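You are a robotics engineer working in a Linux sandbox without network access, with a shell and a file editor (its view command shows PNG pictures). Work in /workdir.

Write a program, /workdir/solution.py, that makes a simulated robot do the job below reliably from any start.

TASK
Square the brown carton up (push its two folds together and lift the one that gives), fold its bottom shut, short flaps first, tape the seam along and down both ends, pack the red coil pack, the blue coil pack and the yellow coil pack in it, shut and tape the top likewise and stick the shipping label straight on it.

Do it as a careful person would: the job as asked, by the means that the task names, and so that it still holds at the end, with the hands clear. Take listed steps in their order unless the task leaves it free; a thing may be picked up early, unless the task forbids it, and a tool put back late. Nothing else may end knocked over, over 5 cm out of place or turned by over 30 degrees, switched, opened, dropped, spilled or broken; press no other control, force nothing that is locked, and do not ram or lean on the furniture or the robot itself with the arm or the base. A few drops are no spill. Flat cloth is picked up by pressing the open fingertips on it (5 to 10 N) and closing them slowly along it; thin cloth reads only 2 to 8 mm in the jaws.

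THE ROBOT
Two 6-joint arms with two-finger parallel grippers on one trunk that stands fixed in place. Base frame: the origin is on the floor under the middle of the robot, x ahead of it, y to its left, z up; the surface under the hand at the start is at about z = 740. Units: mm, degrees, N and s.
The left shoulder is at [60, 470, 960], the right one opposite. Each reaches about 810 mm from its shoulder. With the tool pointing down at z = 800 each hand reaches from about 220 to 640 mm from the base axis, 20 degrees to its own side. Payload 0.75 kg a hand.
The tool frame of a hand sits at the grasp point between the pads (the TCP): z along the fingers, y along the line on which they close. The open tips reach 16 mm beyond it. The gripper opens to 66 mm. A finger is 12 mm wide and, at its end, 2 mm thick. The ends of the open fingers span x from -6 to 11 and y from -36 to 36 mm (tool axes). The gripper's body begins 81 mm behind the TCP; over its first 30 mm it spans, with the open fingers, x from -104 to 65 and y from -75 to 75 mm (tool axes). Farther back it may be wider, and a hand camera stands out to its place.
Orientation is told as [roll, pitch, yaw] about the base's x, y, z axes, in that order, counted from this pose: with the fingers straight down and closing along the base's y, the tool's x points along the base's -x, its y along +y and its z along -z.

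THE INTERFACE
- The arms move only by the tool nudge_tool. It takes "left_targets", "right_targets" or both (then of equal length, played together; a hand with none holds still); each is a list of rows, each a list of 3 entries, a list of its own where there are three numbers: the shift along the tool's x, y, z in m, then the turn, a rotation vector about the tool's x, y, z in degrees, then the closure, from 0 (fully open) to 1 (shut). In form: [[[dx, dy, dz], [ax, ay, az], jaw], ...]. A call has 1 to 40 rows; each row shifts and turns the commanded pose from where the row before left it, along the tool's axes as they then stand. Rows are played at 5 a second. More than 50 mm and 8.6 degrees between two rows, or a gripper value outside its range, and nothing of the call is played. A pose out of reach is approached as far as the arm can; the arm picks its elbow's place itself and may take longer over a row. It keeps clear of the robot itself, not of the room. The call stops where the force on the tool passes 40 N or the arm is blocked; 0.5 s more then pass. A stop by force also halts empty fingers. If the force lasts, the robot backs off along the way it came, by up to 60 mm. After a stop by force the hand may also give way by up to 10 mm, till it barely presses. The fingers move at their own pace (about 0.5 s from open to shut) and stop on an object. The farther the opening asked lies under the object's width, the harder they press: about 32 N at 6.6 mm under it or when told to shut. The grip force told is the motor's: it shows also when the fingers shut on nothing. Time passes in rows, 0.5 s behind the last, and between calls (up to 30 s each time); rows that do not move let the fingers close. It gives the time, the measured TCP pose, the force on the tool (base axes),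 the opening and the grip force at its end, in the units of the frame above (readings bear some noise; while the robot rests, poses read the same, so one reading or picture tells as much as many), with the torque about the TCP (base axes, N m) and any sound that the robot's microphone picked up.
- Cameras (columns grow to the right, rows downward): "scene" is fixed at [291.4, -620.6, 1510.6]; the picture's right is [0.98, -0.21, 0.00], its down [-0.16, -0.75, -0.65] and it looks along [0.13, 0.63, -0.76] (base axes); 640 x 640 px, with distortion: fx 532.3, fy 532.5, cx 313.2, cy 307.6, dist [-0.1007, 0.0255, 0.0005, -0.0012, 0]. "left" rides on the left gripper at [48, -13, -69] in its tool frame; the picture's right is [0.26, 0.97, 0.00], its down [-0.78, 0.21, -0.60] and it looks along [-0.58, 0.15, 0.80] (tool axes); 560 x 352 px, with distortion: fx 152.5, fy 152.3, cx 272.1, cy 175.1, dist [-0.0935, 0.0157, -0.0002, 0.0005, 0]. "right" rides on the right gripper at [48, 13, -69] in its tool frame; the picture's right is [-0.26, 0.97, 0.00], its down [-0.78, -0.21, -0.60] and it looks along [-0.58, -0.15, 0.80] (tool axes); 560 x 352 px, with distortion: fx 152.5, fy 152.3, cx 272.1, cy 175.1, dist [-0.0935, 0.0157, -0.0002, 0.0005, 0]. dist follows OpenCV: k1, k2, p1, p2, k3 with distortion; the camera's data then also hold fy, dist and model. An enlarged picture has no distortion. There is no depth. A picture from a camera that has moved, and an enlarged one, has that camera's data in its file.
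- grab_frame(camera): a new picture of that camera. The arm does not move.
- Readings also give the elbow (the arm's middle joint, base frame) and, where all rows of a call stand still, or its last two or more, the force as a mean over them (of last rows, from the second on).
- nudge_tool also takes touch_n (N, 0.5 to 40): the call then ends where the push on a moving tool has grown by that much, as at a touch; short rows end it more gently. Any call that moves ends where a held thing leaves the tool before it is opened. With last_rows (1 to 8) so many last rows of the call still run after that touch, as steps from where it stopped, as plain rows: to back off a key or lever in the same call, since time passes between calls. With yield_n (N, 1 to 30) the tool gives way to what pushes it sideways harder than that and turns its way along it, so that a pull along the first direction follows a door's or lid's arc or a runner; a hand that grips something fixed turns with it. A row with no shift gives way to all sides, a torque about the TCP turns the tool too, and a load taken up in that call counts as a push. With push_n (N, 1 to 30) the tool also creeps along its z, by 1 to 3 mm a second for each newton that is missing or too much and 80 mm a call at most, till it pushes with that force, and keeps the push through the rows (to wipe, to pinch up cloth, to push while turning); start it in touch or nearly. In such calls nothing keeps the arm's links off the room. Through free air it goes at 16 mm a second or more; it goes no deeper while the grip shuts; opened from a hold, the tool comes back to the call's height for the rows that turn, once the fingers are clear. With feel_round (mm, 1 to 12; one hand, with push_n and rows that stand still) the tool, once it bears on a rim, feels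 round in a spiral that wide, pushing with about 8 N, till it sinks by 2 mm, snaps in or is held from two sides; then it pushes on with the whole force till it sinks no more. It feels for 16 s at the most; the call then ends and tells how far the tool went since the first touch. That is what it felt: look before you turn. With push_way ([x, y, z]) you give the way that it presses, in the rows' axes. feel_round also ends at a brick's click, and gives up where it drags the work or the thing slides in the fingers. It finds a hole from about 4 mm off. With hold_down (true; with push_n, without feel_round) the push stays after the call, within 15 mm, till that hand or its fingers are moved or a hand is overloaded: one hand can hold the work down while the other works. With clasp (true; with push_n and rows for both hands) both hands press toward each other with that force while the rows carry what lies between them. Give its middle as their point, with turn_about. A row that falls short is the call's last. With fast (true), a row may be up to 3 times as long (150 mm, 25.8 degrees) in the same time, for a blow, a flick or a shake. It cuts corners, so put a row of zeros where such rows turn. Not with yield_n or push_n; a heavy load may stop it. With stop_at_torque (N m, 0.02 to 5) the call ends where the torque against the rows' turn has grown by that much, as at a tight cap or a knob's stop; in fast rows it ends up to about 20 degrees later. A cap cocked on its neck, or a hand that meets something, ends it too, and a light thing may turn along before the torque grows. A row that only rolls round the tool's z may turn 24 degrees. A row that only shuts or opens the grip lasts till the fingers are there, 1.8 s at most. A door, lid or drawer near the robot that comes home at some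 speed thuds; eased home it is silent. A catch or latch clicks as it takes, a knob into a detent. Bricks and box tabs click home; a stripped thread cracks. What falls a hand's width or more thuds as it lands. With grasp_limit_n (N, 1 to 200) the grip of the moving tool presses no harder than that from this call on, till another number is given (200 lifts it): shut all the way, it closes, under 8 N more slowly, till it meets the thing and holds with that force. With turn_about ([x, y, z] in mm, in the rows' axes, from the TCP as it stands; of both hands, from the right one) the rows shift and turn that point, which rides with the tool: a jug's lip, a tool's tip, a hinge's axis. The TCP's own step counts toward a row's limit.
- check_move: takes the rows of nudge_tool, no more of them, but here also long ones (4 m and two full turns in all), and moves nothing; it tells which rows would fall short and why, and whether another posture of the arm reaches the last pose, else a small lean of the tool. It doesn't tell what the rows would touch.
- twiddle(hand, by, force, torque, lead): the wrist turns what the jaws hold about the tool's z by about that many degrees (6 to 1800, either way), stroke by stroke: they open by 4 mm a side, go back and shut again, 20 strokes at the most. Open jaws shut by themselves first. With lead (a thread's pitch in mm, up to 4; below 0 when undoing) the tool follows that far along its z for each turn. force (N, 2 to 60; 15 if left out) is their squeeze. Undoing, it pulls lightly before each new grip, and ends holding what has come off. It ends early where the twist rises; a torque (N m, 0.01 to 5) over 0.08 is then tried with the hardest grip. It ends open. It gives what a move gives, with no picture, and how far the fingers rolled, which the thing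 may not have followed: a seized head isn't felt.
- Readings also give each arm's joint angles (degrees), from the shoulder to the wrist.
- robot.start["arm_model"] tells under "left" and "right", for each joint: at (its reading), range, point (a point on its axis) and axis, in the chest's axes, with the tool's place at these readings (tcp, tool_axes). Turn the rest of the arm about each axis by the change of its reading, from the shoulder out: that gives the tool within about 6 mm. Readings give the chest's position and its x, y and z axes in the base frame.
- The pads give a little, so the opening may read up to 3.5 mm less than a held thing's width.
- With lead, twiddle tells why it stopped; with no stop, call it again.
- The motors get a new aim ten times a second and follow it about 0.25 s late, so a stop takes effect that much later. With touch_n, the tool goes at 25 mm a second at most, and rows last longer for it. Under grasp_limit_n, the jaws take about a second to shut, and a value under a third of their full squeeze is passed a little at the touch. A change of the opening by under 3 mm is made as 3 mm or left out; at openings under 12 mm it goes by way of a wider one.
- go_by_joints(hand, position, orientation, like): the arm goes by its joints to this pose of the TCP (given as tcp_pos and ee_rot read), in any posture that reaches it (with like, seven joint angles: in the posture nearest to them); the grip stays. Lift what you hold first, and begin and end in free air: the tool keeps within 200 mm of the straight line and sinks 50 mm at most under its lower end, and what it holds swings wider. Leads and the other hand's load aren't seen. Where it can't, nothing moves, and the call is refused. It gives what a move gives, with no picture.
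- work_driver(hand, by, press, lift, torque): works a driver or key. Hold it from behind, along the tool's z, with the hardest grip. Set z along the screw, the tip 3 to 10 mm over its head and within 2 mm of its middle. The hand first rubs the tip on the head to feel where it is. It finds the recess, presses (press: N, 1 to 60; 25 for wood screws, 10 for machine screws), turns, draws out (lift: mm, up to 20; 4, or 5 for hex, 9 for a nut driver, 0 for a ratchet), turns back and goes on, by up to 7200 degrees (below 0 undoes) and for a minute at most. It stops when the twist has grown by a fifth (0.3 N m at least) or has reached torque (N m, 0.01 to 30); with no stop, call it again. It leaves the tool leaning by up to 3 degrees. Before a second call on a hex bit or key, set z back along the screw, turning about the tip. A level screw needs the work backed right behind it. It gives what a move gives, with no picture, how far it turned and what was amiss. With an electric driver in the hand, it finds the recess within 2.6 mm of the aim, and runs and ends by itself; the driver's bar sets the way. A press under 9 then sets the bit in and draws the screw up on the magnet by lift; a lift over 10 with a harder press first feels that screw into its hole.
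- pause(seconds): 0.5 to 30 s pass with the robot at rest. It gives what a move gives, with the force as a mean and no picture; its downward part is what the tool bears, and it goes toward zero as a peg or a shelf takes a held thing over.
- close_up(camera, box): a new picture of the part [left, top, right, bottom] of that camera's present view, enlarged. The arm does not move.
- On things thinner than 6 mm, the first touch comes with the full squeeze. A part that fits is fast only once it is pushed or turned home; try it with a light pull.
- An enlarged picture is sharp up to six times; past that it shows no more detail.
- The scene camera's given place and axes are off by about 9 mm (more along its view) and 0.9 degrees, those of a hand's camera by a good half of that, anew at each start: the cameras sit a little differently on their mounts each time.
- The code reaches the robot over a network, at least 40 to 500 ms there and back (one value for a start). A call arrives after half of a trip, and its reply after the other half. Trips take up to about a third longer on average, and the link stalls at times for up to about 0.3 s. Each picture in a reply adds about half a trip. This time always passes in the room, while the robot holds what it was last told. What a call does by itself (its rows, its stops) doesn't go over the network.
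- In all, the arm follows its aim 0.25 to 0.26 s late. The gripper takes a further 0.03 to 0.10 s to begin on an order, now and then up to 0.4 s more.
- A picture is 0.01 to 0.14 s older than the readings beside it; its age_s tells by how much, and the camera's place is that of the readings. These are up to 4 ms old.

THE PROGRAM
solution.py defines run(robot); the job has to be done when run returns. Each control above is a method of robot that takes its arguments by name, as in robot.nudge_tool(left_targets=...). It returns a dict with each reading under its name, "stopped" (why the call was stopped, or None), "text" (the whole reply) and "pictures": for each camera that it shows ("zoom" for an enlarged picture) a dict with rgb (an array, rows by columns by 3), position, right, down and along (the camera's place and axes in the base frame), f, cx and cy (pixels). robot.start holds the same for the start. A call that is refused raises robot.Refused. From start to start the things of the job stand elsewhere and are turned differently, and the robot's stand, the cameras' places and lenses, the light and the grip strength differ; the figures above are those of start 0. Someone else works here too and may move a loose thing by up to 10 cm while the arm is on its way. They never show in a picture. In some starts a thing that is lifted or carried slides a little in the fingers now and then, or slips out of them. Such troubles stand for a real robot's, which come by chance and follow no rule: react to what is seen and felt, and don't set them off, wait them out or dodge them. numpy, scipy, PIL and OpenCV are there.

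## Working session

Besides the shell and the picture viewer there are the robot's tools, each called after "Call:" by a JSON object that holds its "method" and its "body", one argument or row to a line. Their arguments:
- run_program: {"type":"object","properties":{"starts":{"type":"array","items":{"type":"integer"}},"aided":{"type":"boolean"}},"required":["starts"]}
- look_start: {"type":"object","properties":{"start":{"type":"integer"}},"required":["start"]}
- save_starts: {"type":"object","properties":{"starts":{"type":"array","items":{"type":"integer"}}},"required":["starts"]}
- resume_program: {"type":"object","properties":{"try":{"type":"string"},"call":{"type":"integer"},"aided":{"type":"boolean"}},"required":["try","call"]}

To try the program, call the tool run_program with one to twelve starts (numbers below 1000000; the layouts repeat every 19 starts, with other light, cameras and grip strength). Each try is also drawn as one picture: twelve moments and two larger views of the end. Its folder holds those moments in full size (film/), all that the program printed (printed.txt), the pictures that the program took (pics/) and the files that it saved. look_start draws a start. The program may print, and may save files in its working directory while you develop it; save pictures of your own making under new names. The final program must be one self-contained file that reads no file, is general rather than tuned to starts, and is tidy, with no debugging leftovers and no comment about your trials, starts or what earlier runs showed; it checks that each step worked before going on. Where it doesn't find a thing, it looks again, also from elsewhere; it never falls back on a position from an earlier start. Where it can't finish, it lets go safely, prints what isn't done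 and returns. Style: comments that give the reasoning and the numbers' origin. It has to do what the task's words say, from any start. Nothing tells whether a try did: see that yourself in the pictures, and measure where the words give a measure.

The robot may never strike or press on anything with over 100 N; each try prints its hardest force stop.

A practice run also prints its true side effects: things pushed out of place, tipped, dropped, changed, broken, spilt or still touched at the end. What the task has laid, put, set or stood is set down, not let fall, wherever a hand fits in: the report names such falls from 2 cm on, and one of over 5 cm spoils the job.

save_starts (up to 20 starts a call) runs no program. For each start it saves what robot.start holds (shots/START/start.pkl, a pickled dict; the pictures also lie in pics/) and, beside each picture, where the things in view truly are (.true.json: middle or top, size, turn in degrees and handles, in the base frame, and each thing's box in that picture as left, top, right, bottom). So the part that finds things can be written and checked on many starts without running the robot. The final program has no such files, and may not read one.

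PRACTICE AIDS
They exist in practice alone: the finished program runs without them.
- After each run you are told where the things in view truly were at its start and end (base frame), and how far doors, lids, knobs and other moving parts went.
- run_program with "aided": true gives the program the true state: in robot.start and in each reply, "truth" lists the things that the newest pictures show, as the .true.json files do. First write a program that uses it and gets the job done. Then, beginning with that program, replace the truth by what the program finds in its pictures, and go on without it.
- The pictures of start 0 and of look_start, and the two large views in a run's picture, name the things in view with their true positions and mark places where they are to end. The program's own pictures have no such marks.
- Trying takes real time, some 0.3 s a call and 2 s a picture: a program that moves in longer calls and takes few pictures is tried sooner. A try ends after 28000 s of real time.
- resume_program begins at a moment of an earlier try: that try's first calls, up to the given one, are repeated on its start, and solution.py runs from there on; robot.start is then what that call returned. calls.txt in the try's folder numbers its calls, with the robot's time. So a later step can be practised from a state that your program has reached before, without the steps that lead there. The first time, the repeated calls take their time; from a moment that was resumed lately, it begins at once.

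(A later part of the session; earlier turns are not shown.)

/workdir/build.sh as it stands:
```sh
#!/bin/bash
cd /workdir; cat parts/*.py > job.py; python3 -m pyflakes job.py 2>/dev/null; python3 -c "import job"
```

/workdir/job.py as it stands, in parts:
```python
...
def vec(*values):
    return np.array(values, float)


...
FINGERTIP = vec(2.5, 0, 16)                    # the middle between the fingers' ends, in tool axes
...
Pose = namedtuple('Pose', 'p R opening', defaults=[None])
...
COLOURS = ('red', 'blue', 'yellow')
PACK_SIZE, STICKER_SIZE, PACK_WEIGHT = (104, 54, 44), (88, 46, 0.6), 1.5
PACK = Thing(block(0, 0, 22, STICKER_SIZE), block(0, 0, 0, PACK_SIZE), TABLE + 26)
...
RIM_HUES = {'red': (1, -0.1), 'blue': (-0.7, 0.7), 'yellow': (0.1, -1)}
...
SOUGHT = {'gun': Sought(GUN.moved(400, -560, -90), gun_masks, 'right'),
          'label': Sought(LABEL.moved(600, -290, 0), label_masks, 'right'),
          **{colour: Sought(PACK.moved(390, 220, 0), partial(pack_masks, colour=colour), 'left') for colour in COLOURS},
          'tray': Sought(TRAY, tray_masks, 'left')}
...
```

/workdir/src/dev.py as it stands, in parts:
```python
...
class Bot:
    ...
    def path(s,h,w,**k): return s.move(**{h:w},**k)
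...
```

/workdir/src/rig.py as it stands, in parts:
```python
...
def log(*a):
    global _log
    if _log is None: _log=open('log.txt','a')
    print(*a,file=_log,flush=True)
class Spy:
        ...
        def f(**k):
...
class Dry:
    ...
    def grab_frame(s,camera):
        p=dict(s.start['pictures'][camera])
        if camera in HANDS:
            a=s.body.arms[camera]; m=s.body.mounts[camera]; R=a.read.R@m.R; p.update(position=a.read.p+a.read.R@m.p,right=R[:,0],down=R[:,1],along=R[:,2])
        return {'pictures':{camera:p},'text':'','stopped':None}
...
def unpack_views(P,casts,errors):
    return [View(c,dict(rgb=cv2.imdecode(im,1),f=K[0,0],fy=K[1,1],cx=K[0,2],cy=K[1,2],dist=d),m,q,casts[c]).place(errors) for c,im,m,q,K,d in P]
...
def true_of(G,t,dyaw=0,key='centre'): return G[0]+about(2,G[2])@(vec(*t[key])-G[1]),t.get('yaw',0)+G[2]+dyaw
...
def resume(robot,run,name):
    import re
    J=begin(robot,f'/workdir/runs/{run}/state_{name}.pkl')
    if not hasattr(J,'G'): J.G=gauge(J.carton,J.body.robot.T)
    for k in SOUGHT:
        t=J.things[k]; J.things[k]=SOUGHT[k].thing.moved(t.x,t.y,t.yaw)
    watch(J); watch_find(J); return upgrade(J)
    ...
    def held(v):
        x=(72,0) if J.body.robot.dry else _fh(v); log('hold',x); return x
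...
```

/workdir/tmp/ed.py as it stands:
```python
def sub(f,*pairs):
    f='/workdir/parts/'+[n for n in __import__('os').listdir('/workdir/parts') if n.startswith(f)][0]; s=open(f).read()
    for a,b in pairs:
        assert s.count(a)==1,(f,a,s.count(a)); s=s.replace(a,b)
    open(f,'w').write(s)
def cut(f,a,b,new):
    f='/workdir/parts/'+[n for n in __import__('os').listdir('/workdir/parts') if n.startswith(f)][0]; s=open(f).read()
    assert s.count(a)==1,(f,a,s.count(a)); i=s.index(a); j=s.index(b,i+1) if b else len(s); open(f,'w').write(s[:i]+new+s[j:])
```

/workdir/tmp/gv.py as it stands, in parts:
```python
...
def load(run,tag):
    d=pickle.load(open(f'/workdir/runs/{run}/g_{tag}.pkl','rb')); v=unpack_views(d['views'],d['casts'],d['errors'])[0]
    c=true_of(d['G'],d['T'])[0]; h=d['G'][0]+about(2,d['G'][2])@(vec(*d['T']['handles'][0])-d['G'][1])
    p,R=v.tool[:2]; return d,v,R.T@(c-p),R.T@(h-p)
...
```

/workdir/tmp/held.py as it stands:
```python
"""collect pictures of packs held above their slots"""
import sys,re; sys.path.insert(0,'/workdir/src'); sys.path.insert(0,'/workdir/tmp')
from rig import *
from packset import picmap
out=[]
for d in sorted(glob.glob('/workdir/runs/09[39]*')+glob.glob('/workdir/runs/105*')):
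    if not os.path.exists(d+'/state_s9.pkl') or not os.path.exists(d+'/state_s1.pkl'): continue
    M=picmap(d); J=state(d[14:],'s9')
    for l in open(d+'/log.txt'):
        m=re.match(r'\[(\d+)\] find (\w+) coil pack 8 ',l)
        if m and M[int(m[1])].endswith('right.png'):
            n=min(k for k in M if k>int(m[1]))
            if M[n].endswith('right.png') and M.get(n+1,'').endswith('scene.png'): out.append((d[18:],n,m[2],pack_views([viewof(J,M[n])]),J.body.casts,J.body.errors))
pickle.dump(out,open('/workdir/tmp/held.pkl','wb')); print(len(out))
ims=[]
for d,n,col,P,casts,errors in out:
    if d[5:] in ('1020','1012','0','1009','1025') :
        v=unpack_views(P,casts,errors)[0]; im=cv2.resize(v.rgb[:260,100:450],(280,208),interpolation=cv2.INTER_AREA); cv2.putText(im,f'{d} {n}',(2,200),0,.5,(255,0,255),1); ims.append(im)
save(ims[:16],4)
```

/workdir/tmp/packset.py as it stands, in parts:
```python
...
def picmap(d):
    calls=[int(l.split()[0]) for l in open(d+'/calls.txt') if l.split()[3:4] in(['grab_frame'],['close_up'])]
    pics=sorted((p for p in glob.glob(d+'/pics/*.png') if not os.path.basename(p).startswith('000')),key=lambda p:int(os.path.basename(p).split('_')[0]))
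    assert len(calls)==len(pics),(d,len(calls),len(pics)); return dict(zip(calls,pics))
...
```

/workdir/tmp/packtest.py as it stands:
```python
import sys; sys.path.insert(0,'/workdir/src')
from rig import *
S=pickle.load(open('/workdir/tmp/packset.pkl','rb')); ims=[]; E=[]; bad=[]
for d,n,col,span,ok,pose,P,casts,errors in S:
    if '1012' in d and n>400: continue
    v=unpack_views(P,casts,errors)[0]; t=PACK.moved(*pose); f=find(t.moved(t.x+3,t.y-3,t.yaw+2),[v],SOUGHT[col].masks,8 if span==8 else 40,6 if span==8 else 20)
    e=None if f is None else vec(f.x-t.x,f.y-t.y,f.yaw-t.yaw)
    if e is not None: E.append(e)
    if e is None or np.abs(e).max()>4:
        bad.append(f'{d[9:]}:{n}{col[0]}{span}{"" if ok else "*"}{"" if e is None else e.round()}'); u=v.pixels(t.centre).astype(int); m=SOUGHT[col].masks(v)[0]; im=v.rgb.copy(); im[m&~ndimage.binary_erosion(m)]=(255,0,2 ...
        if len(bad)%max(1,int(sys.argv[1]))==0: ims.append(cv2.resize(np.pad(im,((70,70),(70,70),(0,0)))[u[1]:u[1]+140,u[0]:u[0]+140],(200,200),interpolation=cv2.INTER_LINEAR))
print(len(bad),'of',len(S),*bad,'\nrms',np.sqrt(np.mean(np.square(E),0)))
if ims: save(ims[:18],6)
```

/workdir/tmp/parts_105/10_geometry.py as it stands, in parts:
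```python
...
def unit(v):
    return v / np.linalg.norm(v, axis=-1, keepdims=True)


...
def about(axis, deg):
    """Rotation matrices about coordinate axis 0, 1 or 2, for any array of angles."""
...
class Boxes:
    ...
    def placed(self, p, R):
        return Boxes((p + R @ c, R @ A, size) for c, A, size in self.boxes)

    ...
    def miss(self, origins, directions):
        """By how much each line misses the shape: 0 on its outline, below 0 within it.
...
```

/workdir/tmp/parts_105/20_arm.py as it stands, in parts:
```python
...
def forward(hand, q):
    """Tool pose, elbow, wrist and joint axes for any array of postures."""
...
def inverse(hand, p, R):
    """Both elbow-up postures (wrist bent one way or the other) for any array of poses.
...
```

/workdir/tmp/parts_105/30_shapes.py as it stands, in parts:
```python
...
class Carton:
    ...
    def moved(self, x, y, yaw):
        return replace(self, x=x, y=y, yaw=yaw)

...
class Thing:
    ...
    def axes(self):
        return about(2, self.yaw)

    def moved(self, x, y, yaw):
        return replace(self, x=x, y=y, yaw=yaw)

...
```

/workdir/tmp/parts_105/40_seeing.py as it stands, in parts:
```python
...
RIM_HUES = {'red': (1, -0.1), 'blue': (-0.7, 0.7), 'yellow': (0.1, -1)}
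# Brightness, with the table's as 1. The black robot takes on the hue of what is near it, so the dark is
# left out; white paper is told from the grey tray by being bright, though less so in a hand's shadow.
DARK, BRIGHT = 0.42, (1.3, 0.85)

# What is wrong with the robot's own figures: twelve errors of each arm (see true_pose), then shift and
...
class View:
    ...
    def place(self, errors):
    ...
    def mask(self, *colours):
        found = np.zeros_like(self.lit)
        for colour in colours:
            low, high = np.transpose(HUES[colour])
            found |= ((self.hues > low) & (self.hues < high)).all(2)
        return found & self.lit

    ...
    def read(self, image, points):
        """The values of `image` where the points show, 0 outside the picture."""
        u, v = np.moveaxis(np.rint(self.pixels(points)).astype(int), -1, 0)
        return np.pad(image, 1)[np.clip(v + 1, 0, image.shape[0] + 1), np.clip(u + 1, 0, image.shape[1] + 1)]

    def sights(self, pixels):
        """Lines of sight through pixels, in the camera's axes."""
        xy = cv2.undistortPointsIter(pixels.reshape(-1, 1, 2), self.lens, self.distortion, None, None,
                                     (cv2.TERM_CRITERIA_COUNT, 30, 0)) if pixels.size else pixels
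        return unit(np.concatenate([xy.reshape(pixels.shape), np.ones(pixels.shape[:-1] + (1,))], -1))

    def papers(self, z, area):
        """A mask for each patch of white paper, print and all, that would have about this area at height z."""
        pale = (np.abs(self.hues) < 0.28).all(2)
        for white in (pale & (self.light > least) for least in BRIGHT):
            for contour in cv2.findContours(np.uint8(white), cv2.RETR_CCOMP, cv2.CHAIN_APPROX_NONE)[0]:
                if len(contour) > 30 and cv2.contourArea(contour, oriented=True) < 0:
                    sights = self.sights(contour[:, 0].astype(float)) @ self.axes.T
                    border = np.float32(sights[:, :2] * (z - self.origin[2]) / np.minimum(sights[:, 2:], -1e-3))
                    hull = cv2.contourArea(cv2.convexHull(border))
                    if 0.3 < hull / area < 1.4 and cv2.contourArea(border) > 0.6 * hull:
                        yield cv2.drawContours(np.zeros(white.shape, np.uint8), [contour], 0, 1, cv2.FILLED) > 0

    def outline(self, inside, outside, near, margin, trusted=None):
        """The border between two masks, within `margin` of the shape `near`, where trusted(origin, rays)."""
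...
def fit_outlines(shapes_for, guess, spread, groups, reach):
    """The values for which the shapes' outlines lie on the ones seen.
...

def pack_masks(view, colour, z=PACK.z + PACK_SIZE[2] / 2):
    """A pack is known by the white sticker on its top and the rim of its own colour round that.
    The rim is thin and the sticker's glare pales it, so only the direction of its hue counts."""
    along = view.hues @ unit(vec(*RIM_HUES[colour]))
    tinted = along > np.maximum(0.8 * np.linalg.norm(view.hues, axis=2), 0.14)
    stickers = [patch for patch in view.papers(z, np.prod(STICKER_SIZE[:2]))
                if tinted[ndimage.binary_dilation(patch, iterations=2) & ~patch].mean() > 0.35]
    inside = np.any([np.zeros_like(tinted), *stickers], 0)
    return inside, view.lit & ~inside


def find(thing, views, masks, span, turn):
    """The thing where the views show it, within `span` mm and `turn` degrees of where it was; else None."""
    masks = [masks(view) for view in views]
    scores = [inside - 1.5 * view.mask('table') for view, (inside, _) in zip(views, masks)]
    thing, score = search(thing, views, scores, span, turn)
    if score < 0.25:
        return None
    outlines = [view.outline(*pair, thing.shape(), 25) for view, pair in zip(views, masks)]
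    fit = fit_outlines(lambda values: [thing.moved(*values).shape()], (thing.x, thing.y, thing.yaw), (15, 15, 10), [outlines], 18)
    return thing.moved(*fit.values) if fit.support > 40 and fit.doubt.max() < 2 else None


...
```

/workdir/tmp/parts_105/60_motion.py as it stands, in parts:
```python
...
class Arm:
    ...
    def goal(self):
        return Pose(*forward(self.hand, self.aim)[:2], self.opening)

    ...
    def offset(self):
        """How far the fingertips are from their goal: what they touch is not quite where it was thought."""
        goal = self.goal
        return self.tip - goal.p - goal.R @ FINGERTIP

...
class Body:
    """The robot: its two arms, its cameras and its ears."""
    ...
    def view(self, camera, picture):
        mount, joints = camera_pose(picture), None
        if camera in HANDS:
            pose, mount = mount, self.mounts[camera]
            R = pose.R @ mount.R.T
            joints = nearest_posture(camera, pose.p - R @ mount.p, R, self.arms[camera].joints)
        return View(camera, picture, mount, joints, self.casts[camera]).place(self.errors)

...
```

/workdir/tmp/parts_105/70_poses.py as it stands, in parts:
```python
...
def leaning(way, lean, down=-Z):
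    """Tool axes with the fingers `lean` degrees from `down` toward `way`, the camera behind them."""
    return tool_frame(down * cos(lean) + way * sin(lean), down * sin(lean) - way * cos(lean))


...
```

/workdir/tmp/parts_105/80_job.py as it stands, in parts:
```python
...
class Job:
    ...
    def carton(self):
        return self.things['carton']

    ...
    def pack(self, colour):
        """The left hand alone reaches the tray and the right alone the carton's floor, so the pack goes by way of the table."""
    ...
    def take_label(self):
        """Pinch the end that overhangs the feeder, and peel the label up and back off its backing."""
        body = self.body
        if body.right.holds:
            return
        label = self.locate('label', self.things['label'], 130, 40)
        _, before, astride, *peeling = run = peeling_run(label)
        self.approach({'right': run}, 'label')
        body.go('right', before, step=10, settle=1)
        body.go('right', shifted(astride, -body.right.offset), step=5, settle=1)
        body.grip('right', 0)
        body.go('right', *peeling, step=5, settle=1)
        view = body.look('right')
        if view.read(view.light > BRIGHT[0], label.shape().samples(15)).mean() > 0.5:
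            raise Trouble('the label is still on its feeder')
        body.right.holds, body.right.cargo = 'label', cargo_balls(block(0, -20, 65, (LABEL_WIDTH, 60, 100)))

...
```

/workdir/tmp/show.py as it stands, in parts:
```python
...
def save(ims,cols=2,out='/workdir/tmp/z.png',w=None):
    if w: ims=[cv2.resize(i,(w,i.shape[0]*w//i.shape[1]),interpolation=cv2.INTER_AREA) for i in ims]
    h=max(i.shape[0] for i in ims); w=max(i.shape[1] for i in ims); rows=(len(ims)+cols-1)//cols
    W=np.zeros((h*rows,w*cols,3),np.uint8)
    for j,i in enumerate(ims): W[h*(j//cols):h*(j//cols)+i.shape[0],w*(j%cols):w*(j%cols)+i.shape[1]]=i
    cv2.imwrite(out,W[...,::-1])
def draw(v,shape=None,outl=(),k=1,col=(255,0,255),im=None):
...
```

View /workdir/tmp/z.png

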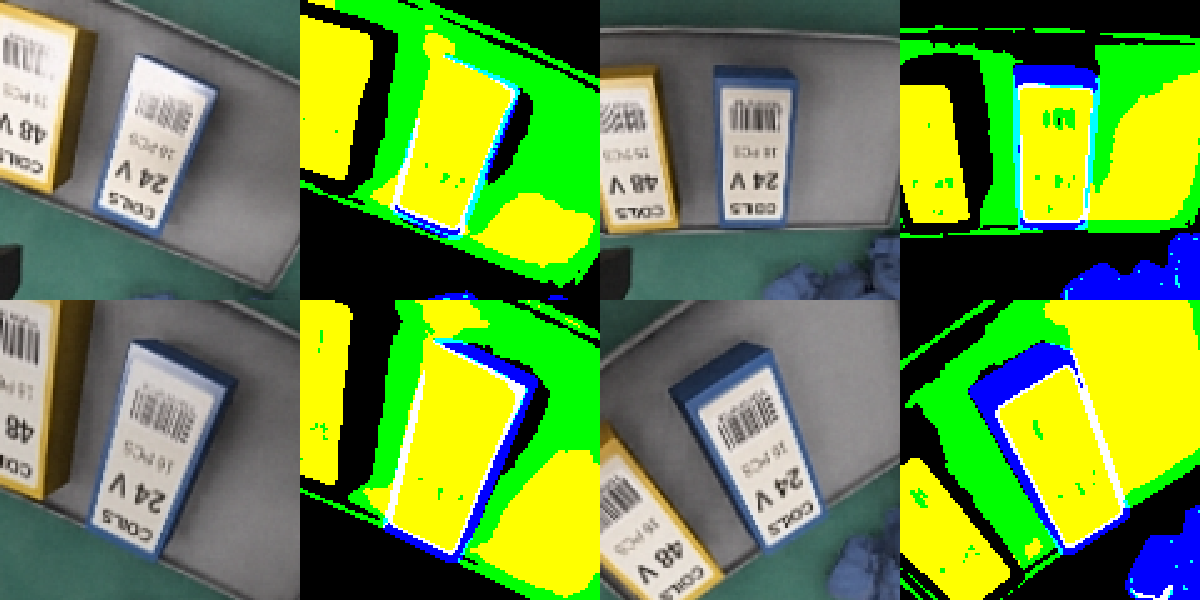

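```bash
cd /workdir && python3 - <<'E'
import sys; sys.path.insert(0,'tmp')
from ed import *
sub('40',
("""# Brightness, with the table's as 1. The black robot takes on the hue of what is near it, so the dark is
# left out; white paper is told from the grey tray by being bright, though less so in a hand's shadow.
DARK, BRIGHT = 0.42, (1.3, 0.85)""",
"""# Brightness, with the table's as 1. The black robot takes on the hue of what is near it, so the dark is
# left out. White paper is brighter than the grey tray beside it, but both vary with glare and shade.
DARK, BRIGHT = 0.42, 1.3
PAPER_LEVELS = (2.1, 1.65, BRIGHT, 1.05, 0.85)"""),
("""    def papers(self, z, area):
        \"\"\"A mask for each patch of white paper, print and all, that would have about this area at height z.\"\"\"
        pale = (np.abs(self.hues) < 0.28).all(2)
        for white in (pale & (self.light > least) for least in BRIGHT):""",
"""    def papers(self, z, area, levels=(BRIGHT, 0.85), but=np.False_):
        \"\"\"A mask for each patch of white paper, print and all, that would have about this area at height z.\"\"\"
        pale = (np.abs(self.hues) < 0.28).all(2) & ~but
        for white in (pale & (self.light > least) for least in levels):"""),
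("view.papers(z, np.prod(STICKER_SIZE[:2]))","view.papers(z, np.prod(STICKER_SIZE[:2]), PAPER_LEVELS, tinted)"))
sub('80',("BRIGHT[0]","BRIGHT"))
E
./build.sh; python3 - <<'E'
s=open('/workdir/tmp/packtest.py').read()
s=s.replace("v=unpack_views(P,casts,errors)[0]; t=PACK.moved(*pose); f=find(t.moved(t.x+3,t.y-3,t.yaw+2),[v],SOUGHT[col].masks,8 if span==8 else 40,6 if span==8 else 20)",
"""v=unpack_views(P,casts,errors)[0]; t=PACK.moved(*pose); fs=[]
    for q in inverse(v.camera,*forward(v.camera,v.joints)[:2]):
        v.joints=q; v.place(errors); fs.append((find(t.moved(t.x+3,t.y-3,t.yaw+2),[v],SOUGHT[col].masks,8 if span==8 else 40,6 if span==8 else 20),q))
    f,v.joints=min(fs,key=lambda a:1e3 if a[0] is None else np.linalg.norm(a[0].centre-t.centre)); v.place(errors)""")
open('/workdir/tmp/packtest.py','w').write(s)
E
time python3 tmp/packtest.py 2 | cut -c1-2500
```

```text
41 of 270 1:406r130* 1:449b130* 1:456b8[-4.  0. -0.] 1:492y130* 1:499y8[-4.  1. -0.] 7:450r130*[ 4. -3.  0.] 3:397r130* 3:440b130* 3:483y130* 310:375r130* 310:418b130* 310:425b8[-5.  1. -0.] 310:461y130* 1009:449r130* 1009:476b130*[-7.  4.  1.] 1009:480b200*[-4.  3.  3.] 1009:503b130*[-9.  2.  0.] 1009:523b130* 1009:530b8[-4.  0. -1.] 1009:566y130* 1015:412r130* 1015:414r200[-4. -0.  0.] 1015:455b130* 1017:353r130* 1017:400b130* 1017:443y130* 1018:383b8[-4.  0. -1.] 1019:438y8[ 9. -1. -0.] 1020:412r8[-4. -1. -0.] 1020:432b130[ 5.  0. -0.] 1020:453b8[-4. -1. -0.] 1021:509b130[-4. -1.  1.] 1022:431b200*[ 2.  4. -3.] 1022:449b200*[ 2.  4. -3.] 1023:380r130* 1023:407b130[ 5.  0. -0.] 1023:466y130 1024:468y130[ 2.  3. -4.] 1025:410r130* 1025:455b130* 1025:498y130* 
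rms [2.4 1.2 0.8]
real	0m21.639s
user	0m21.625s
sys	0m0.907s
```

View /workdir/tmp/z.png

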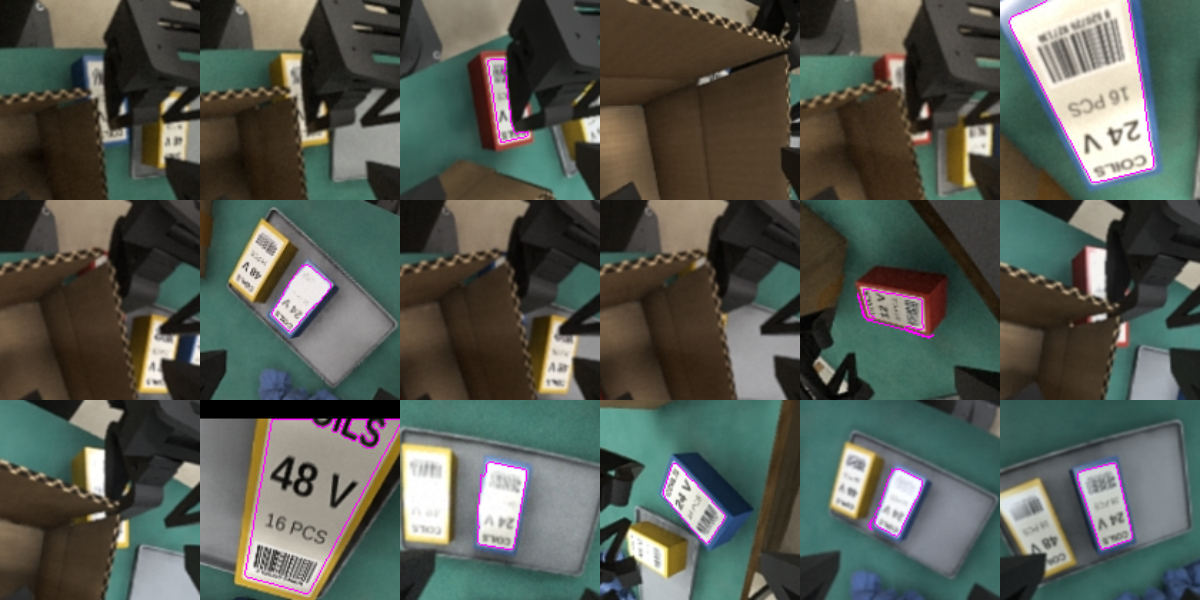

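```bash
cd /workdir && cat > tmp/p1.py <<'E'
import sys; sys.path.insert(0,'/workdir/src')
from rig import *
S=pickle.load(open('/workdir/tmp/packset.pkl','rb')); ims=[]
for d,n,col,span,ok,pose,P,casts,errors in S:
    if f'{d[9:]}:{n}' not in sys.argv[1:]: continue
    v=unpack_views(P,casts,errors)[0]; t=PACK.moved(*pose)
    for q in inverse(v.camera,*forward(v.camera,v.joints)[:2]):
        v.joints=q; v.place(errors); f=find(t.moved(t.x+3,t.y-3,t.yaw+2),[v],SOUGHT[col].masks,8 if span==8 else 40,6 if span==8 else 20); print(d,n,q.round(),pose,f and vec(f.x,f.y,f.yaw).round())
    along=v.hues@unit(vec(*RIM_HUES[col])); tinted=along>np.maximum(0.8*np.linalg.norm(v.hues,axis=2),0.14)
    m=SOUGHT[col].masks(v)[0]; im=v.rgb.copy(); im[m&~ndimage.binary_erosion(m)]=(255,0,255); ims+=[im,np.uint8(np.dstack([m,(np.abs(v.hues)<0.28).all(2)&(v.light>1.3),tinted]))*255]
save(ims,2)
E
python3 tmp/p1.py 1023:466 1019:438
```

```text
105_start1019 438 [ 29.  13. 119. -26.  29.  48.] [432.0, 306.0, -2.0] [441. 305.  -2.]
105_start1019 438 [  29.   13.  119.  154.  -29. -132.] [432.0, 306.0, -2.0] [428. 320.  -1.]
105_start1023 466 [45. 43. 50. 29. 90. 13.] [247.0, 46.0, 17.0] None
105_start1023 466 [  45.   43.   50. -151.  -90. -167.] [247.0, 46.0, 17.0] None
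```

View /workdir/tmp/z.png

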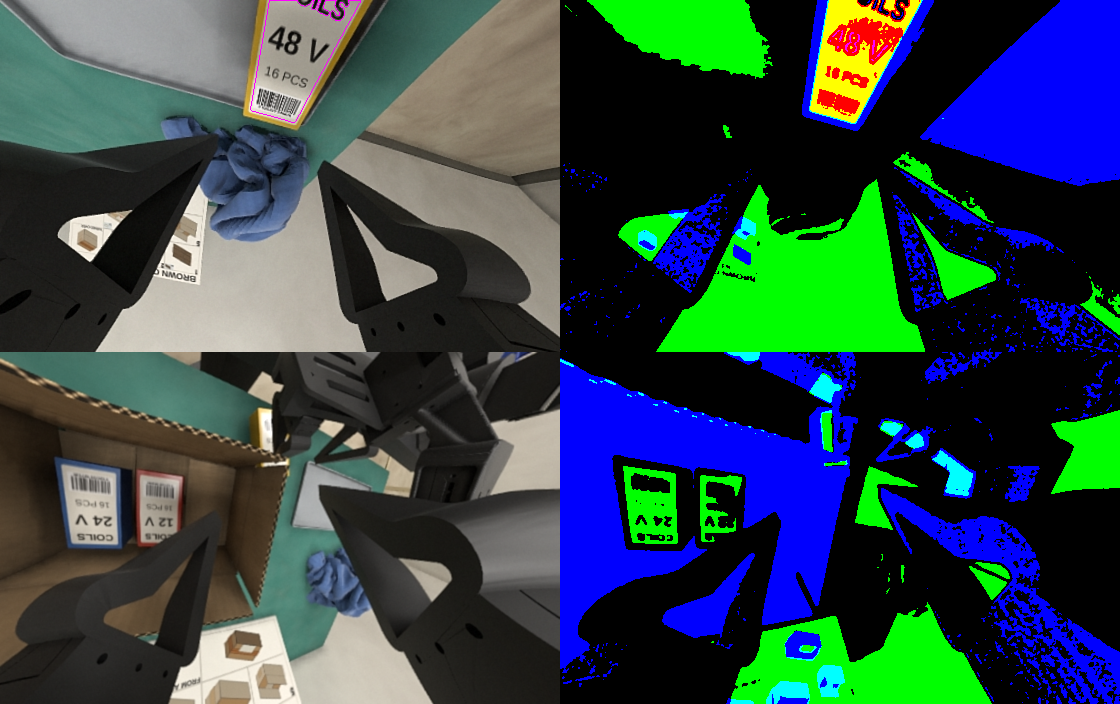

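```bash
cd /workdir && python3 - <<'E'
import sys; sys.path.insert(0,'tmp')
from ed import *
cut('40','def pack_masks(','def find(thing',
'''def pack_masks(view, colour, z=PACK.z + PACK_SIZE[2] / 2):
    """A pack is known by the white sticker on its top and the rim of its own colour round that.
    The rim is thin and the sticker's glare pales it, so only the direction of its hue counts."""
    along = view.hues @ unit(vec(*RIM_HUES[colour]))
    rim = view.lit & (along > np.maximum(0.8 * np.linalg.norm(view.hues, axis=2), 0.14))
    stickers = [patch for patch in view.papers(z, np.prod(STICKER_SIZE[:2]), PAPER_LEVELS, rim)
                if rim[ndimage.binary_dilation(patch, iterations=2) & ~patch].mean() > 0.35]
    inside = np.any([np.zeros_like(rim), *stickers], 0)
    return inside, view.lit & ~inside & ndimage.binary_dilation(rim & ~inside, iterations=5)


''')
E
./build.sh; python3 tmp/packtest.py 2 | cut -c1-2500; python3 tmp/held.py
```

```text
45 of 270 1:406r130* 1:449b130* 1:456b8[-4.  0. -0.] 1:492y130* 1:499y8[-4.  1. -0.] 7:450r130*[ 4. -3.  0.] 3:397r130* 3:440b130* 3:483y130* 310:375r130* 310:418b130* 310:425b8[-5.  1. -0.] 310:461y130* 1009:449r130* 1009:476b130*[-7.  4. -1.] 1009:480b200*[-4.  6. -1.] 1009:487b8[-21.   7.  -0.] 1009:503b130*[-9.  2. -0.] 1009:523b130* 1009:530b8[-4.  0. -1.] 1009:566y130* 1015:412r130* 1015:414r200[-4. -0. -0.] 1015:455b130* 1017:353r130* 1017:400b130* 1017:443y130* 1018:383b8[-4.  0. -1.] 1020:412r8[-4. -1. -0.] 1020:432b130[ 5.  1. -1.] 1020:453b8[-4. -1. -0.] 1021:509b130[-4. -1.  1.] 1022:413b200*[ 2.  5. -2.] 1022:431b200*[ 2.  5. -2.] 1022:449b200*[ 2.  5. -3.] 1022:467b200*[ 2.  5. -2.] 1022:485b200*[ 2.  4. -2.] 1023:380r130* 1023:407b130[ 5.  0. -0.] 1023:423b130* 1023:466y130 1024:468y130[ 2.  3. -4.] 1025:410r130*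 1025:455b130* 1025:498y130* 
rms [2.7 1.4 0.9]
50
```

View /workdir/tmp/z.png

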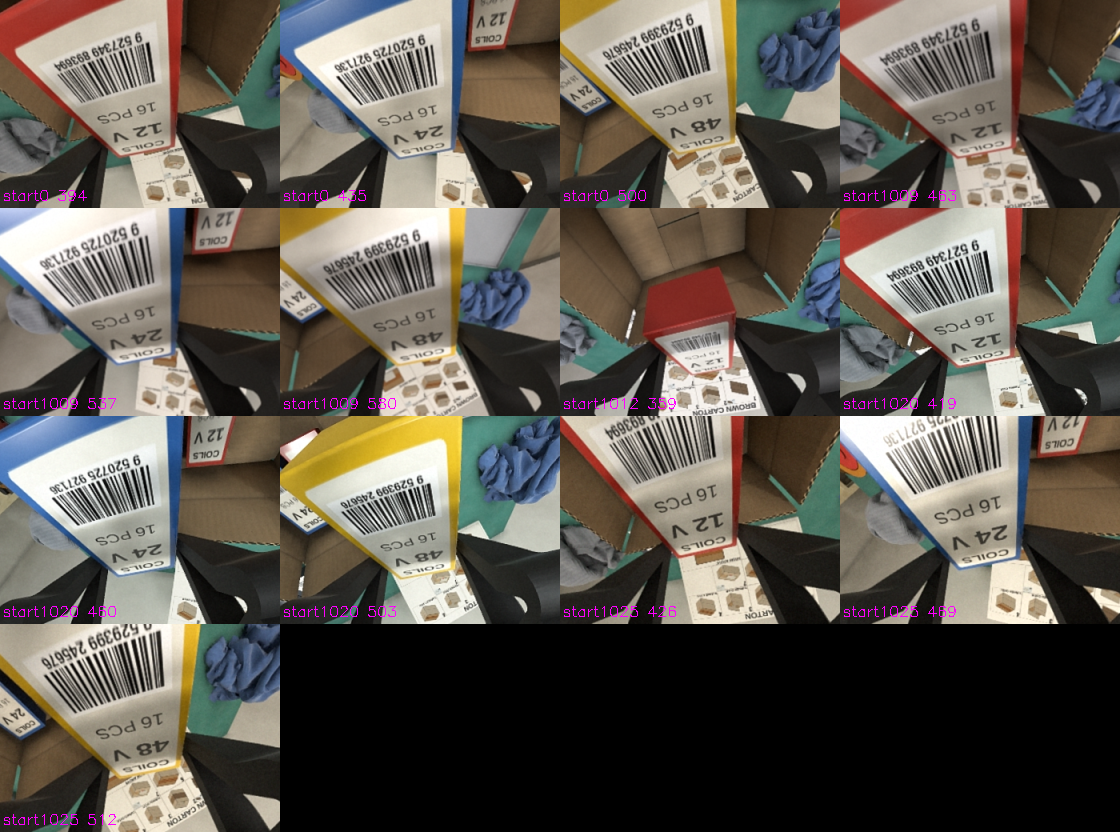

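```bash
cd /workdir && cat > tmp/h2.py <<'E'
import sys; sys.path.insert(0,'/workdir/src')
from rig import *
PACK_HOLD=(30,7,26)
def pack_in_hand(along,up,lean,aside=0,turn=0):
    R=leaning(X,lean).T@about(2,turn)
    return Pose(FINGERTIP-R@vec(along,aside,up),R)
def find_held_pack(view,colour):
    def form_for(values):
        return PACK.form.placed(*pack_in_hand(*values)[:2]).placed(*view.tool[:2])
    def overlap(values):
        covered = form_for(values).miss(view.origin, rays) < 0
        return (covered & seen).sum() / (covered | seen).sum()
    rim=view.mask(colour)
    pale=(np.abs(view.hues)<0.28).all(2)&~rim
    patches,n=ndimage.label(ndimage.binary_opening(pale&view.lit,iterations=1))
    near=ndimage.binary_dilation(rim,iterations=4)
    best=max(range(1,n+1),key=lambda i:(near&(patches==i)).sum())
    sticker=patches==best
    hull=cv2.fillConvexPoly(np.zeros(rim.shape,np.uint8),cv2.convexHull(cv2.findNonZero(np.uint8(sticker))),1)>0
    rows, cols = np.multiply(np.nonzero(np.ones_like(rim)[::5, ::5]), 5)
    rays = view.sights(np.c_[cols, rows].astype(float)) @ view.axes.T
    seen=hull[rows,cols]
    guess=max(itertools.product(range(-50,51,10),range(-3,24,8),range(-34,57,10)),key=overlap)
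    o=view.outline(sticker,near&~sticker,form_for(guess),20)
    fit=fit_outlines(lambda v:[form_for(v)],(*guess,0,0),(10,8,10,3,2),[[o]],12)
    return fit,guess,overlap(fit.values),hull,form_for(fit.values)
if __name__=='__main__':
  ims=[]
  for d,n,col,P,casts,errors in pickle.load(open('/workdir/tmp/held.pkl','rb')):
    v=unpack_views(P,casts,errors)[0]; t=time.time(); fit,g,ov,hull,form=find_held_pack(v,col)
    print(d[5:],n,col[0],g,fit.values.round(),fit.doubt[:3].round(1),fit.support,round(ov,2))
    if ov<.85 or n in(359,503):
        im=v.rgb.copy(); im[hull&~ndimage.binary_erosion(hull)]=(255,0,255); ims.append(draw(v,form,im) if 0 else im)
  print(time.time()-t); save(ims[:6],2)
E
python3 tmp/h2.py; cat tmp/show.py
```

```text
1 420 r (30, -3, 16) [33.  7. 25.  1.  0.] [0.5 1.1 1.1] 223 0.99
1 463 b (40, -3, 26) [36.  5. 18.  1.  0.] [0.9 0.9 1. ] 186 0.39
1 506 y (30, -3, 16) [32.  4. 25.  1. -0.] [0.4 0.8 0.9] 236 0.99
7 464 r (30, 5, 26) [31.  7. 26.  0. -0.] [5.4 0.8 1. ] 179 0.99
7 505 b (50, -3, 46) [50. -3. 46.  0.  0.] [10.  8. 10.] 0 0.46
7 546 y (30, 5, 16) [30.  8. 22.  0. -1.] [3.3 0.9 1.1] 182 0.99
0 394 r (30, -3, 16) [32.  6. 25. -1.  0.] [0.5 1.2 1.3] 213 0.99
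0 435 b (40, 5, 36) [32.  5. 26. -1. -0.] [0.6 1.2 1.3] 219 0.34
0 500 y (50, -3, 16) [36.  7. 25. -1.  1.] [0.5 0.8 0.9] 203 0.99
102 507 r (40, -3, 16) [35.  5. 26. -1.  0.] [0.5 1.  1. ] 209 0.98
102 548 b (40, -3, 36) [35.  5. 26. -2.  1.] [0.5 1.  1. ] 216 0.4
102 589 y (40, 5, 26) [36.  6. 26. -1.  1.] [0.6 0.9 1. ] 209 0.99
3 411 r (50, -3, 16) [33.  8. 25. -1.  1.] [2.3 1.  1.1] 193 0.98
3 454 b (40, -3, 36) [30.  7. 26. -1.  0.] [1.9 0.7 0.9] 173 0.31
3 497 y (50, -3, 16) [32.  7. 23. -1.  1.] [1.6 0.8 1. ] 204 0.98
310 389 r (40, -3, 26) [34.  7. 25. -1.  0.] [0.5 1.1 1.1] 214 0.36
310 432 b (40, -3, 26) [38.  7. 25. -1.  2.] [0.5 1.1 1.1] 198 0.37
310 475 y (40, 5, 26) [37.  7. 26. -1.  1.] [0.5 1.1 1.2] 205 0.99
1009 463 r (30, -3, 16) [34.  6. 26. -1.  0.] [0.5 1.  1. ] 210 0.99
1009 537 b (40, -3, 26) [34.  7. 26. -1.  0.] [0.6 1.  1.1] 187 0.36
1009 580 y (30, -3, 16) [32.  6. 25. -1.  0.] [0.4 0.8 0.9] 215 0.99
1012 359 r (50, -3, 56) [50. -2. 42.  2.  1.] [10.   2.5  5.3] 34 0.04
1015 426 r (50, -3, 16) [37.  7. 25. -1.  0.] [3.7 0.9 1. ] 194 0.98
1015 469 b (40, -3, 26) [32.  7. 25. -1. -0.] [1.9 0.8 0.9] 183 0.37
1015 510 y (50, -3, 16) [37.  7. 25. -1. -0.] [4.  0.9 1. ] 184 0.97
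1017 369 r (50, -3, 16) [35.  7. 26. -1.  1.] [3.1 1.  1.1] 177 0.99
1017 414 b (30, 5, 26) [32.  7. 26. -1.  1.] [2.1 0.9 1. ] 217 0.98
1017 457 y (50, -3, 16) [34.  8. 25. -1.  0.] [3.  1.  1.2] 174 0.98
1018 349 r (40, 5, 36) [34.  7. 26.  0. -0.] [0.5 1.1 1.2] 207 0.35
1018 390 b (40, -3, 26) [34.  6. 24. -0. -0.] [0.4 0.6 0.7] 213 0.35
1018 431 y (30, 5, 16) [34.  7. 26.  0.  1.] [0.5 1.1 1.2] 205 0.98
1019 377 r (40, 5, 26) [33.  5. 25.  0.  0.] [0.9 0.8 0.9] 183 0.99
1019 420 b (40, -3, 36) [31.  6. 26.  0.  1.] [3.  1.  1.2] 165 0.33
1019 461 y (40, 5, 26) [32.  4. 25.  0.  0.] [0.6 0.7 0.8] 191 0.99
1020 419 r (40, 13, 36) [36.  7. 26. -1. -0.] [0.5 1.1 1.1] 217 0.99
1020 460 b (40, -3, 26) [34.  5. 25. -1. -0.] [0.5 1.  1.1] 160 0.37
1020 503 y (30, 5, 26) [29.  5. 26. -1.  0.] [0.6 1.1 1.3] 213 0.98
1021 480 r (40, 5, 26) [35.  4. 26.  0.  0.] [0.9 0.8 0.9] 184 0.99
1021 521 b (40, -3, 36) [35.  3. 25.  0.  0.] [2.2 1.  1. ] 176 0.38
1021 562 y (40, 5, 26) [34.  3. 26.  0. -0.] [0.7 0.9 0.9] 186 0.99
1022 396 r (30, 5, 16) [31.  6. 21. -0.  0.] [5.1 0.9 1. ] 186 0.99
1023 394 r (50, 5, 16) [35. 18. 26. -0.  1.] [1.8 0.9 1.1] 184 0.99
1023 437 b (40, -3, 36) [35.  6. 25.  0. -0.] [1.2 0.9 1. ] 190 0.38
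1023 478 y (30, 5, 26) [29.  8. 26.  0. -0.] [0.5 1.  1.1] 205 0.99
1024 414 r (40, -3, 16) [33.  7. 25. -1.  1.] [3.9 1.1 1.2] 167 0.99
1024 455 b (40, -3, 16) [31.  7. 25. -1.  0.] [2.2 1.  1.2] 195 0.95
1024 496 y (40, -3, 16) [33.  7. 25. -1.  0.] [1.  0.8 1. ] 177 0.99
1025 426 r (50, 5, 16) [34. 17. 26.  0.  1.] [2.2 1.1 1.3] 198 0.99
1025 469 b (50, -3, 16) [32.  7. 23. -0.  0.] [2.1 0.9 1.1] 219 0.94
1025 512 y (40, 5, 26) [33.  6. 26.  0.  0.] [2.1 0.8 0.9] 177 0.99
0.31432366371154785
import sys; sys.path.insert(0,'/workdir')
from job import *
np.set_printoptions(precision=1,suppress=True,linewidth=200)
def save(ims,cols=2,out='/workdir/tmp/z.png',w=None):
    if w: ims=[cv2.resize(i,(w,i.shape[0]*w//i.shape[1]),interpolation=cv2.INTER_AREA) for i in ims]
    h=max(i.shape[0] for i in ims); w=max(i.shape[1] for i in ims); rows=(len(ims)+cols-1)//cols
    W=np.zeros((h*rows,w*cols,3),np.uint8)
    for j,i in enumerate(ims): W[h*(j//cols):h*(j//cols)+i.shape[0],w*(j%cols):w*(j%cols)+i.shape[1]]=i
    cv2.imwrite(out,W[...,::-1])
def draw(v,shape=None,outl=(),k=1,col=(255,0,255),im=None):
    if im is None: im=cv2.resize(v.rgb,None,fx=k,fy=k,interpolation=cv2.INTER_CUBIC)
    if shape is not None:
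      for c,A,h in zip(shape.centres,shape.axes,shape.halves):
        for i in range(3):
            if h[i]<3: continue
            for a,b in itertools.product((-1,1),(-1,1)):
                j,l=(i+1)%3,(i+2)%3; m=c+A[:,j]*h[j]*a+A[:,l]*h[l]*b
                uv=v.pixels(np.linspace(m-A[:,i]*h[i],m+A[:,i]*h[i],12)); uv=uv[(uv!=-9).all(1)]
                if len(uv)>1: cv2.polylines(im,[(((uv+.5)*k-.5)*16).astype(np.int32)],False,col,1,cv2.LINE_AA,4)
    for o in outl:
        for u in v.pixels(v.origin+o.sights[0]@v.axes.T*300): cv2.circle(im,tuple(int(a) for a in (u+.5)*k),1,(0,255,255),-1)
    return im
PAL={'table':(0,140,60),'card':(190,140,80),'red':(255,0,0),'blue':(0,0,255),'yellow':(255,255,0),'orange':(255,120,0),'grey':(200,200,200)}
def classes(v):
    im=np.zeros_like(v.rgb)
    for c,col in PAL.items(): im[v.mask(c)]=col
    return im
```

```bash
cd /workdir && grep -n "^ *\(50[3-9]\|51[0-2]\) " runs/105_start1020/calls.txt | cut -c1-200; grep -n "\[50[0-9]\]\|\[51[0-9]\]" runs/105_start1020/log.txt; ls runs/105_start1020 | head -50 | tr '\n' ' '; grep '## check' runs/105_start1020/log.txt | sed -n 9,13p; python3 - <<'E'
import sys; sys.path.insert(0,'tmp'); sys.path.insert(0,'src')
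from packset import picmap
M=picmap('/workdir/runs/105_start1020'); print([ (k,M[k][-14:]) for k in M if 500<k<520])
E
```

```text
503:503 1111.6 s grab_frame
504:504 1111.8 s grab_frame
505:505 1115.3 s nudge_tool
506:506 1117.2 s nudge_tool
507:507 1118.7 s nudge_tool
508:508 1121.7 s nudge_tool
509:509 1124.2 s nudge_tool
510:510 1124.5 s grab_frame
511:511 1128.7 s nudge_tool
512:512 1128.8 s grab_frame
53:[514] seen (401.8,-141.0) -90.6 w90 f[ 2 -1  2  0] 0.95 d [0. 0.] true [ 400.3 -141.3  792. ] -90.9 rb90 lt0 rt0 bt1 Ft-1 lw90
calls.txt film film.png log.txt m069.pkl m085.pkl m101.pkl m131.pkl m151.pkl m167.pkl m185.pkl m221.pkl m241.pkl m327.pkl m349.pkl m367.pkl m385.pkl m430.pkl m471.pkl m514.pkl m532.pkl m563.pkl m586.pkl m665.pkl m687.pkl m762.pkl pics printed.txt solution.py state_s1.pkl state_s10.pkl state_s11.pkl state_s12.pkl state_s13.pkl state_s14.pkl state_s15.pkl state_s16.pkl state_s17.pkl state_s18.pkl state_s19.pkl state_s2.pkl state_s20.pkl state_s3.pkl state_s4.pkl state_s5.pkl state_s6.pkl state_s7.pkl state_s8.pkl state_s9.pkl ## checkpoint s9 call 385 t None
## checkpoint s10 call 430 t None
## checkpoint s11 call 471 t None
## checkpoint s12 call 514 t None
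## checkpoint s13 call 532 t None
[(503, '/546_right.png'), (504, '/547_scene.png'), (510, '/553_right.png'), (512, '/555_right.png'), (514, 's/557_left.png'), (517, 's/560_left.png'), (518, '/561_right.png'), (519, '/562_scene.png')]
```

```bash
cd /workdir && cat > solution.py <<'E'
import sys; sys.path.insert(0,'/workdir/src')
from rig import *
def run(robot):
    J=resume(robot,'105_start1020','s11'); body=J.body; arm=body.right; s=body.robot
    mv=job.Body.move
    def move(b,paths,**k):
        mv(b,paths,**k)
        if 'right' in paths and b.right.goal.p[2]<900 and abs(b.right.goal.p[1]-J.carton.y)<120:
            s.grab_frame(camera='right'); c=J.carton; o=[]
            for col in COLOURS:
                t=s.T[col+' coil pack']; p,a=true_of(J.G,t); d=p-c.centre; o.append(f"{col[0]}{vec(d@c.along,d@c.across,d[2]).round()}{t.get('size')}")
            log(s.n,'off',arm.offset.round(),'F',s.last.get('right_ft_force'),round(arm.width,1),*o)
    job.Body.move=move
    J.pack('yellow')
E
```

```text
(no output)
```

Call:
{"method": "resume_program", "body": {
  "try": "105_start1020",
  "call": 471,
  "aided": true
}}

```text
start 1020: the program ran to its end; ended at 1126 s after 44 calls; force stops 0; side effects: none; picture: runs/106_start1020/film.png
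truly, at the start (base frame, mm): brown carton middle [407.0, -40.0, 742.0], turned -97.0 degrees; red coil pack middle [354.0, 327.0, 766.0], turned -93.0 degrees; brown carton inside top [362.0, -34.0, 818.0], turned -97.0 degrees; blue coil pack middle [347.0, 239.0, 766.0], turned -95.0 degrees; yellow coil pack middle [341.0, 152.0, 766.0], turned -92.0 degrees; shipping label middle [568.0, -321.0, 815.0], turned -94.0 degrees; grey pack tray middle [347.0, 239.0, 747.0], turned -94.0 degrees; brown carton back bottom flap middle [300.0, -177.0, 751.0], turned to 0.0 degrees (shut 90.0, open 0.0); brown carton back wall middle [388.0, -189.0, 751.0], turned to 178.0 degrees (shut 90.0, open 0.0); brown carton left bottom flap middle [327.0, 6.0, 748.0], turned to 0.0 degrees (shut 90.0, open 0.0); brown carton left wall middle [411.0, -5.0, 748.0], turned to 2.0 degrees (shut 90.0, open 0.0); brown carton front bottom flap middle [318.0, -29.0, 742.0], turned to 0.0 degrees (shut 90.0, open 0.0); brown carton back top flap middle [476.0, -200.0, 751.0], turned to 0.0 degrees (shut 90.0, open 0.0); blue work shirt middle [576.0, 338.0, 784.0], its own corners (two of the hem, then the upper outer ends) [[483.0, 330.0, 743.0], [586.0, 355.0, 742.0], [495.0, 214.0, 752.0], [508.0, 397.0, 741.0]], the middle of its top edge [684.0, 306.0, 745.0], 12% lying open; brown carton left top flap middle [495.0, -16.0, 748.0], turned to 0.0 degrees (shut 90.0, open 0.0); brown carton front top flap middle [495.0, -51.0, 742.0], turned to 0.0 degrees (shut 90.0, open 0.0)
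truly, at the end (base frame, mm): brown carton middle [473.0, -142.0, 792.0], turned -91.0 degrees; red coil pack middle [398.0, -142.0, 765.0], turned -90.0 degrees; brown carton inside top [396.0, -141.0, 748.0], turned -91.0 degrees; blue coil pack middle [405.0, -205.0, 769.0], turned -93.0 degrees; yellow coil pack middle [411.0, -69.0, 769.0], turned -90.0 degrees; shipping label middle [568.0, -321.0, 815.0], turned -94.0 degrees; brown carton left top flap middle [397.0, -29.0, 877.0], turned to -0.2 degrees (shut 90.0, open 0.0); brown carton right top flap middle [395.0, -253.0, 877.0], turned to -0.1 degrees (shut 90.0, open 0.0); brown carton back top flap middle [320.0, -141.0, 881.0], turned to 1.4 degrees (shut 90.0, open 0.0); brown carton left wall middle [397.0, -29.0, 792.0], turned to 89.8 degrees (shut 90.0, open 0.0); brown carton front top flap middle [474.0, -142.0, 881.0], turned to -1.3 degrees (shut 90.0, open 0.0); brown carton right wall middle [395.0, -253.0, 792.0], turned to 89.8 degrees (shut 90.0, open 0.0); grey pack tray middle [347.0, 239.0, 747.0], turned -94.0 degrees; brown carton back wall middle [319.0, -141.0, 792.0], turned to 90.2 degrees (shut 90.0, open 0.0); brown carton right bottom flap middle [395.0, -215.0, 745.0], turned to 89.7 degrees (shut 90.0, open 0.0); red tape gun middle [349.0, -537.0, 769.0], turned -47.0 degrees
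truly, parts that move: brown carton back bottom flap turns from 90 (shut) to 0 (open) degrees: 0 at the start, -0.4 to 90.3 on the way, 90 at the end; brown carton back wall turns from 90 (shut) to 0 (open) degrees: 178 at the start, 45 to 178 on the way, 90.2 at the end; brown carton left bottom flap turns from 90 (shut) to 0 (open) degrees: 0 at the start, 0 to 126.9 on the way, 89.7 at the end; brown carton left wall turns from 90 (shut) to 0 (open) degrees: 2 at the start, 2 to 135 on the way, 89.8 at the end; brown carton front bottom flap turns from 90 (shut) to 0 (open) degrees: 0 at the start, -1.3 to 90.3 on the way, 90 at the end; brown carton back top flap turns from 90 (shut) to 0 (open) degrees: 0 at the start, -0.4 to 2 on the way, 1.4 at the end; brown carton left top flap turns from 90 (shut) to 0 (open) degrees: 0 at the start, -0.2 to 0 on the way, -0.2 at the end; brown carton front top flap turns from 90 (shut) to 0 (open) degrees: 0 at the start, -2.1 to 2.9 on the way, -1.3 at the end
```

```bash
cd /workdir && cat runs/106*/log.txt | cut -c1-300; sed -n 1,12p runs/105_start1020/printed.txt; grep -h "\[5[0-9][0-9]\]\|\[6[0-9][0-9]\]" runs/105_start1020/log.txt | cut -c1-170
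```

```text
[473] find yellow coil pack 130 (343,155,-2) [-4.   3.   0.8]
[478] find yellow coil pack 8 (345,153,-2) [-2.6  0.7  0. ]
[489] find yellow coil pack 130 (289,38,14) [-2.7 -0.6 -0.5]
[494] find yellow coil pack 8 (288,38,15) [-3.1 -0.9  0. ]
504 off [-3.  1.  4.] F None 53.6 r[ -3.   4. -26.][54.0, 104.0, 44.0] b[ 64.   8. -24.][54.0, 104.0, 44.0] y[-68.  10.  12.][54.0, 104.0, 44.0]
506 off [-1.  3. 11.] F None 53.6 r[ -3.   4. -26.][54.0, 104.0, 44.0] b[ 64.   8. -24.][54.0, 104.0, 44.0] y[-69.  14.  -4.][54.0, 104.0, 44.0]
508 off [-1.  5. 12.] F None 64.8 r[ -3.   4. -28.][54.0, 104.0, 44.0] b[ 64.   8. -24.][54.0, 104.0, 44.0] y[-72.  13. -24.][54.0, 104.0, 44.0]
[515] seen (401.8,-140.8) -90.8 w90 f[ 2 -1  2  0] 0.96 d [0. 0.] true [ 400.3 -141.3  792. ] -90.9 rb90 lt0 rt0 bt1 Ft-1 lw90
[514] seen (401.8,-141.0) -90.6 w90 f[ 2 -1  2  0] 0.95 d [0. 0.] true [ 400.3 -141.3  792. ] -90.9 rb90 lt0 rt0 bt1 Ft-1 lw90
[532] seen (401.8,-141.1) -90.9 w90 f[81 72  2  0] 0.93 d [ 0. -0.] true [ 400.3 -141.3  792. ] -90.9 lb90 lt76 rt75 bt1 Ft-1 lw90
[563] seen (400.6,-140.0) -90.6 w90 f[86 86 42 44] 0.96 d [-1.  1.] true [ 400.8 -140.3  792. ] -91.2 lt87 rt87 bt44 Ft45 lw90
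[586] seen (404.4,-136.6) -32.2 w91 f[84 84 40 44] 0.89 d [4. 3.] true [ 403.3 -136.9  792. ] -32.5 lt87 bt44 rt87 Ft45 lw90
[588] find red tape gun 130 (353,-539,-46) [ 2.7 -1.9  1.4]
[646] heard [' snap', ' snap']
[647] tape [76. -7.] [-3. -0. -6.] -146,-43:![ -1  -3 -14] -128,-43F3:r -128,-29F4:r -128,-10F4:r -101,16:r -96,16:r![-9 -1 -3] -50,16:r 25,16:rrrrr 70,16:rr 82,16:r 96,1
[649] heard [' snap']
[657] find red tape gun 130 (349,-542,-46) [ 3.7 -1.9  0.4]
[665] seen (404.0,-136.6) -32.0 w91 f[90 90 76 89] 0.87 d [-0. -0.] true [ 403.3 -136.9  792. ] -32.5 lt90 rt90 bt90 Ft90 lw90
[687] seen (430.1,-101.8) -91.3 w90 f[90 90 88 88] 0.96 d [1. 1.] true [ 429.1 -103.5  792. ] -91.2 lt90 rt90 bt90 Ft90 lw90
[689] find red tape gun 130 (348,-542,-46) [ 2.2 -2.   0.2]
```

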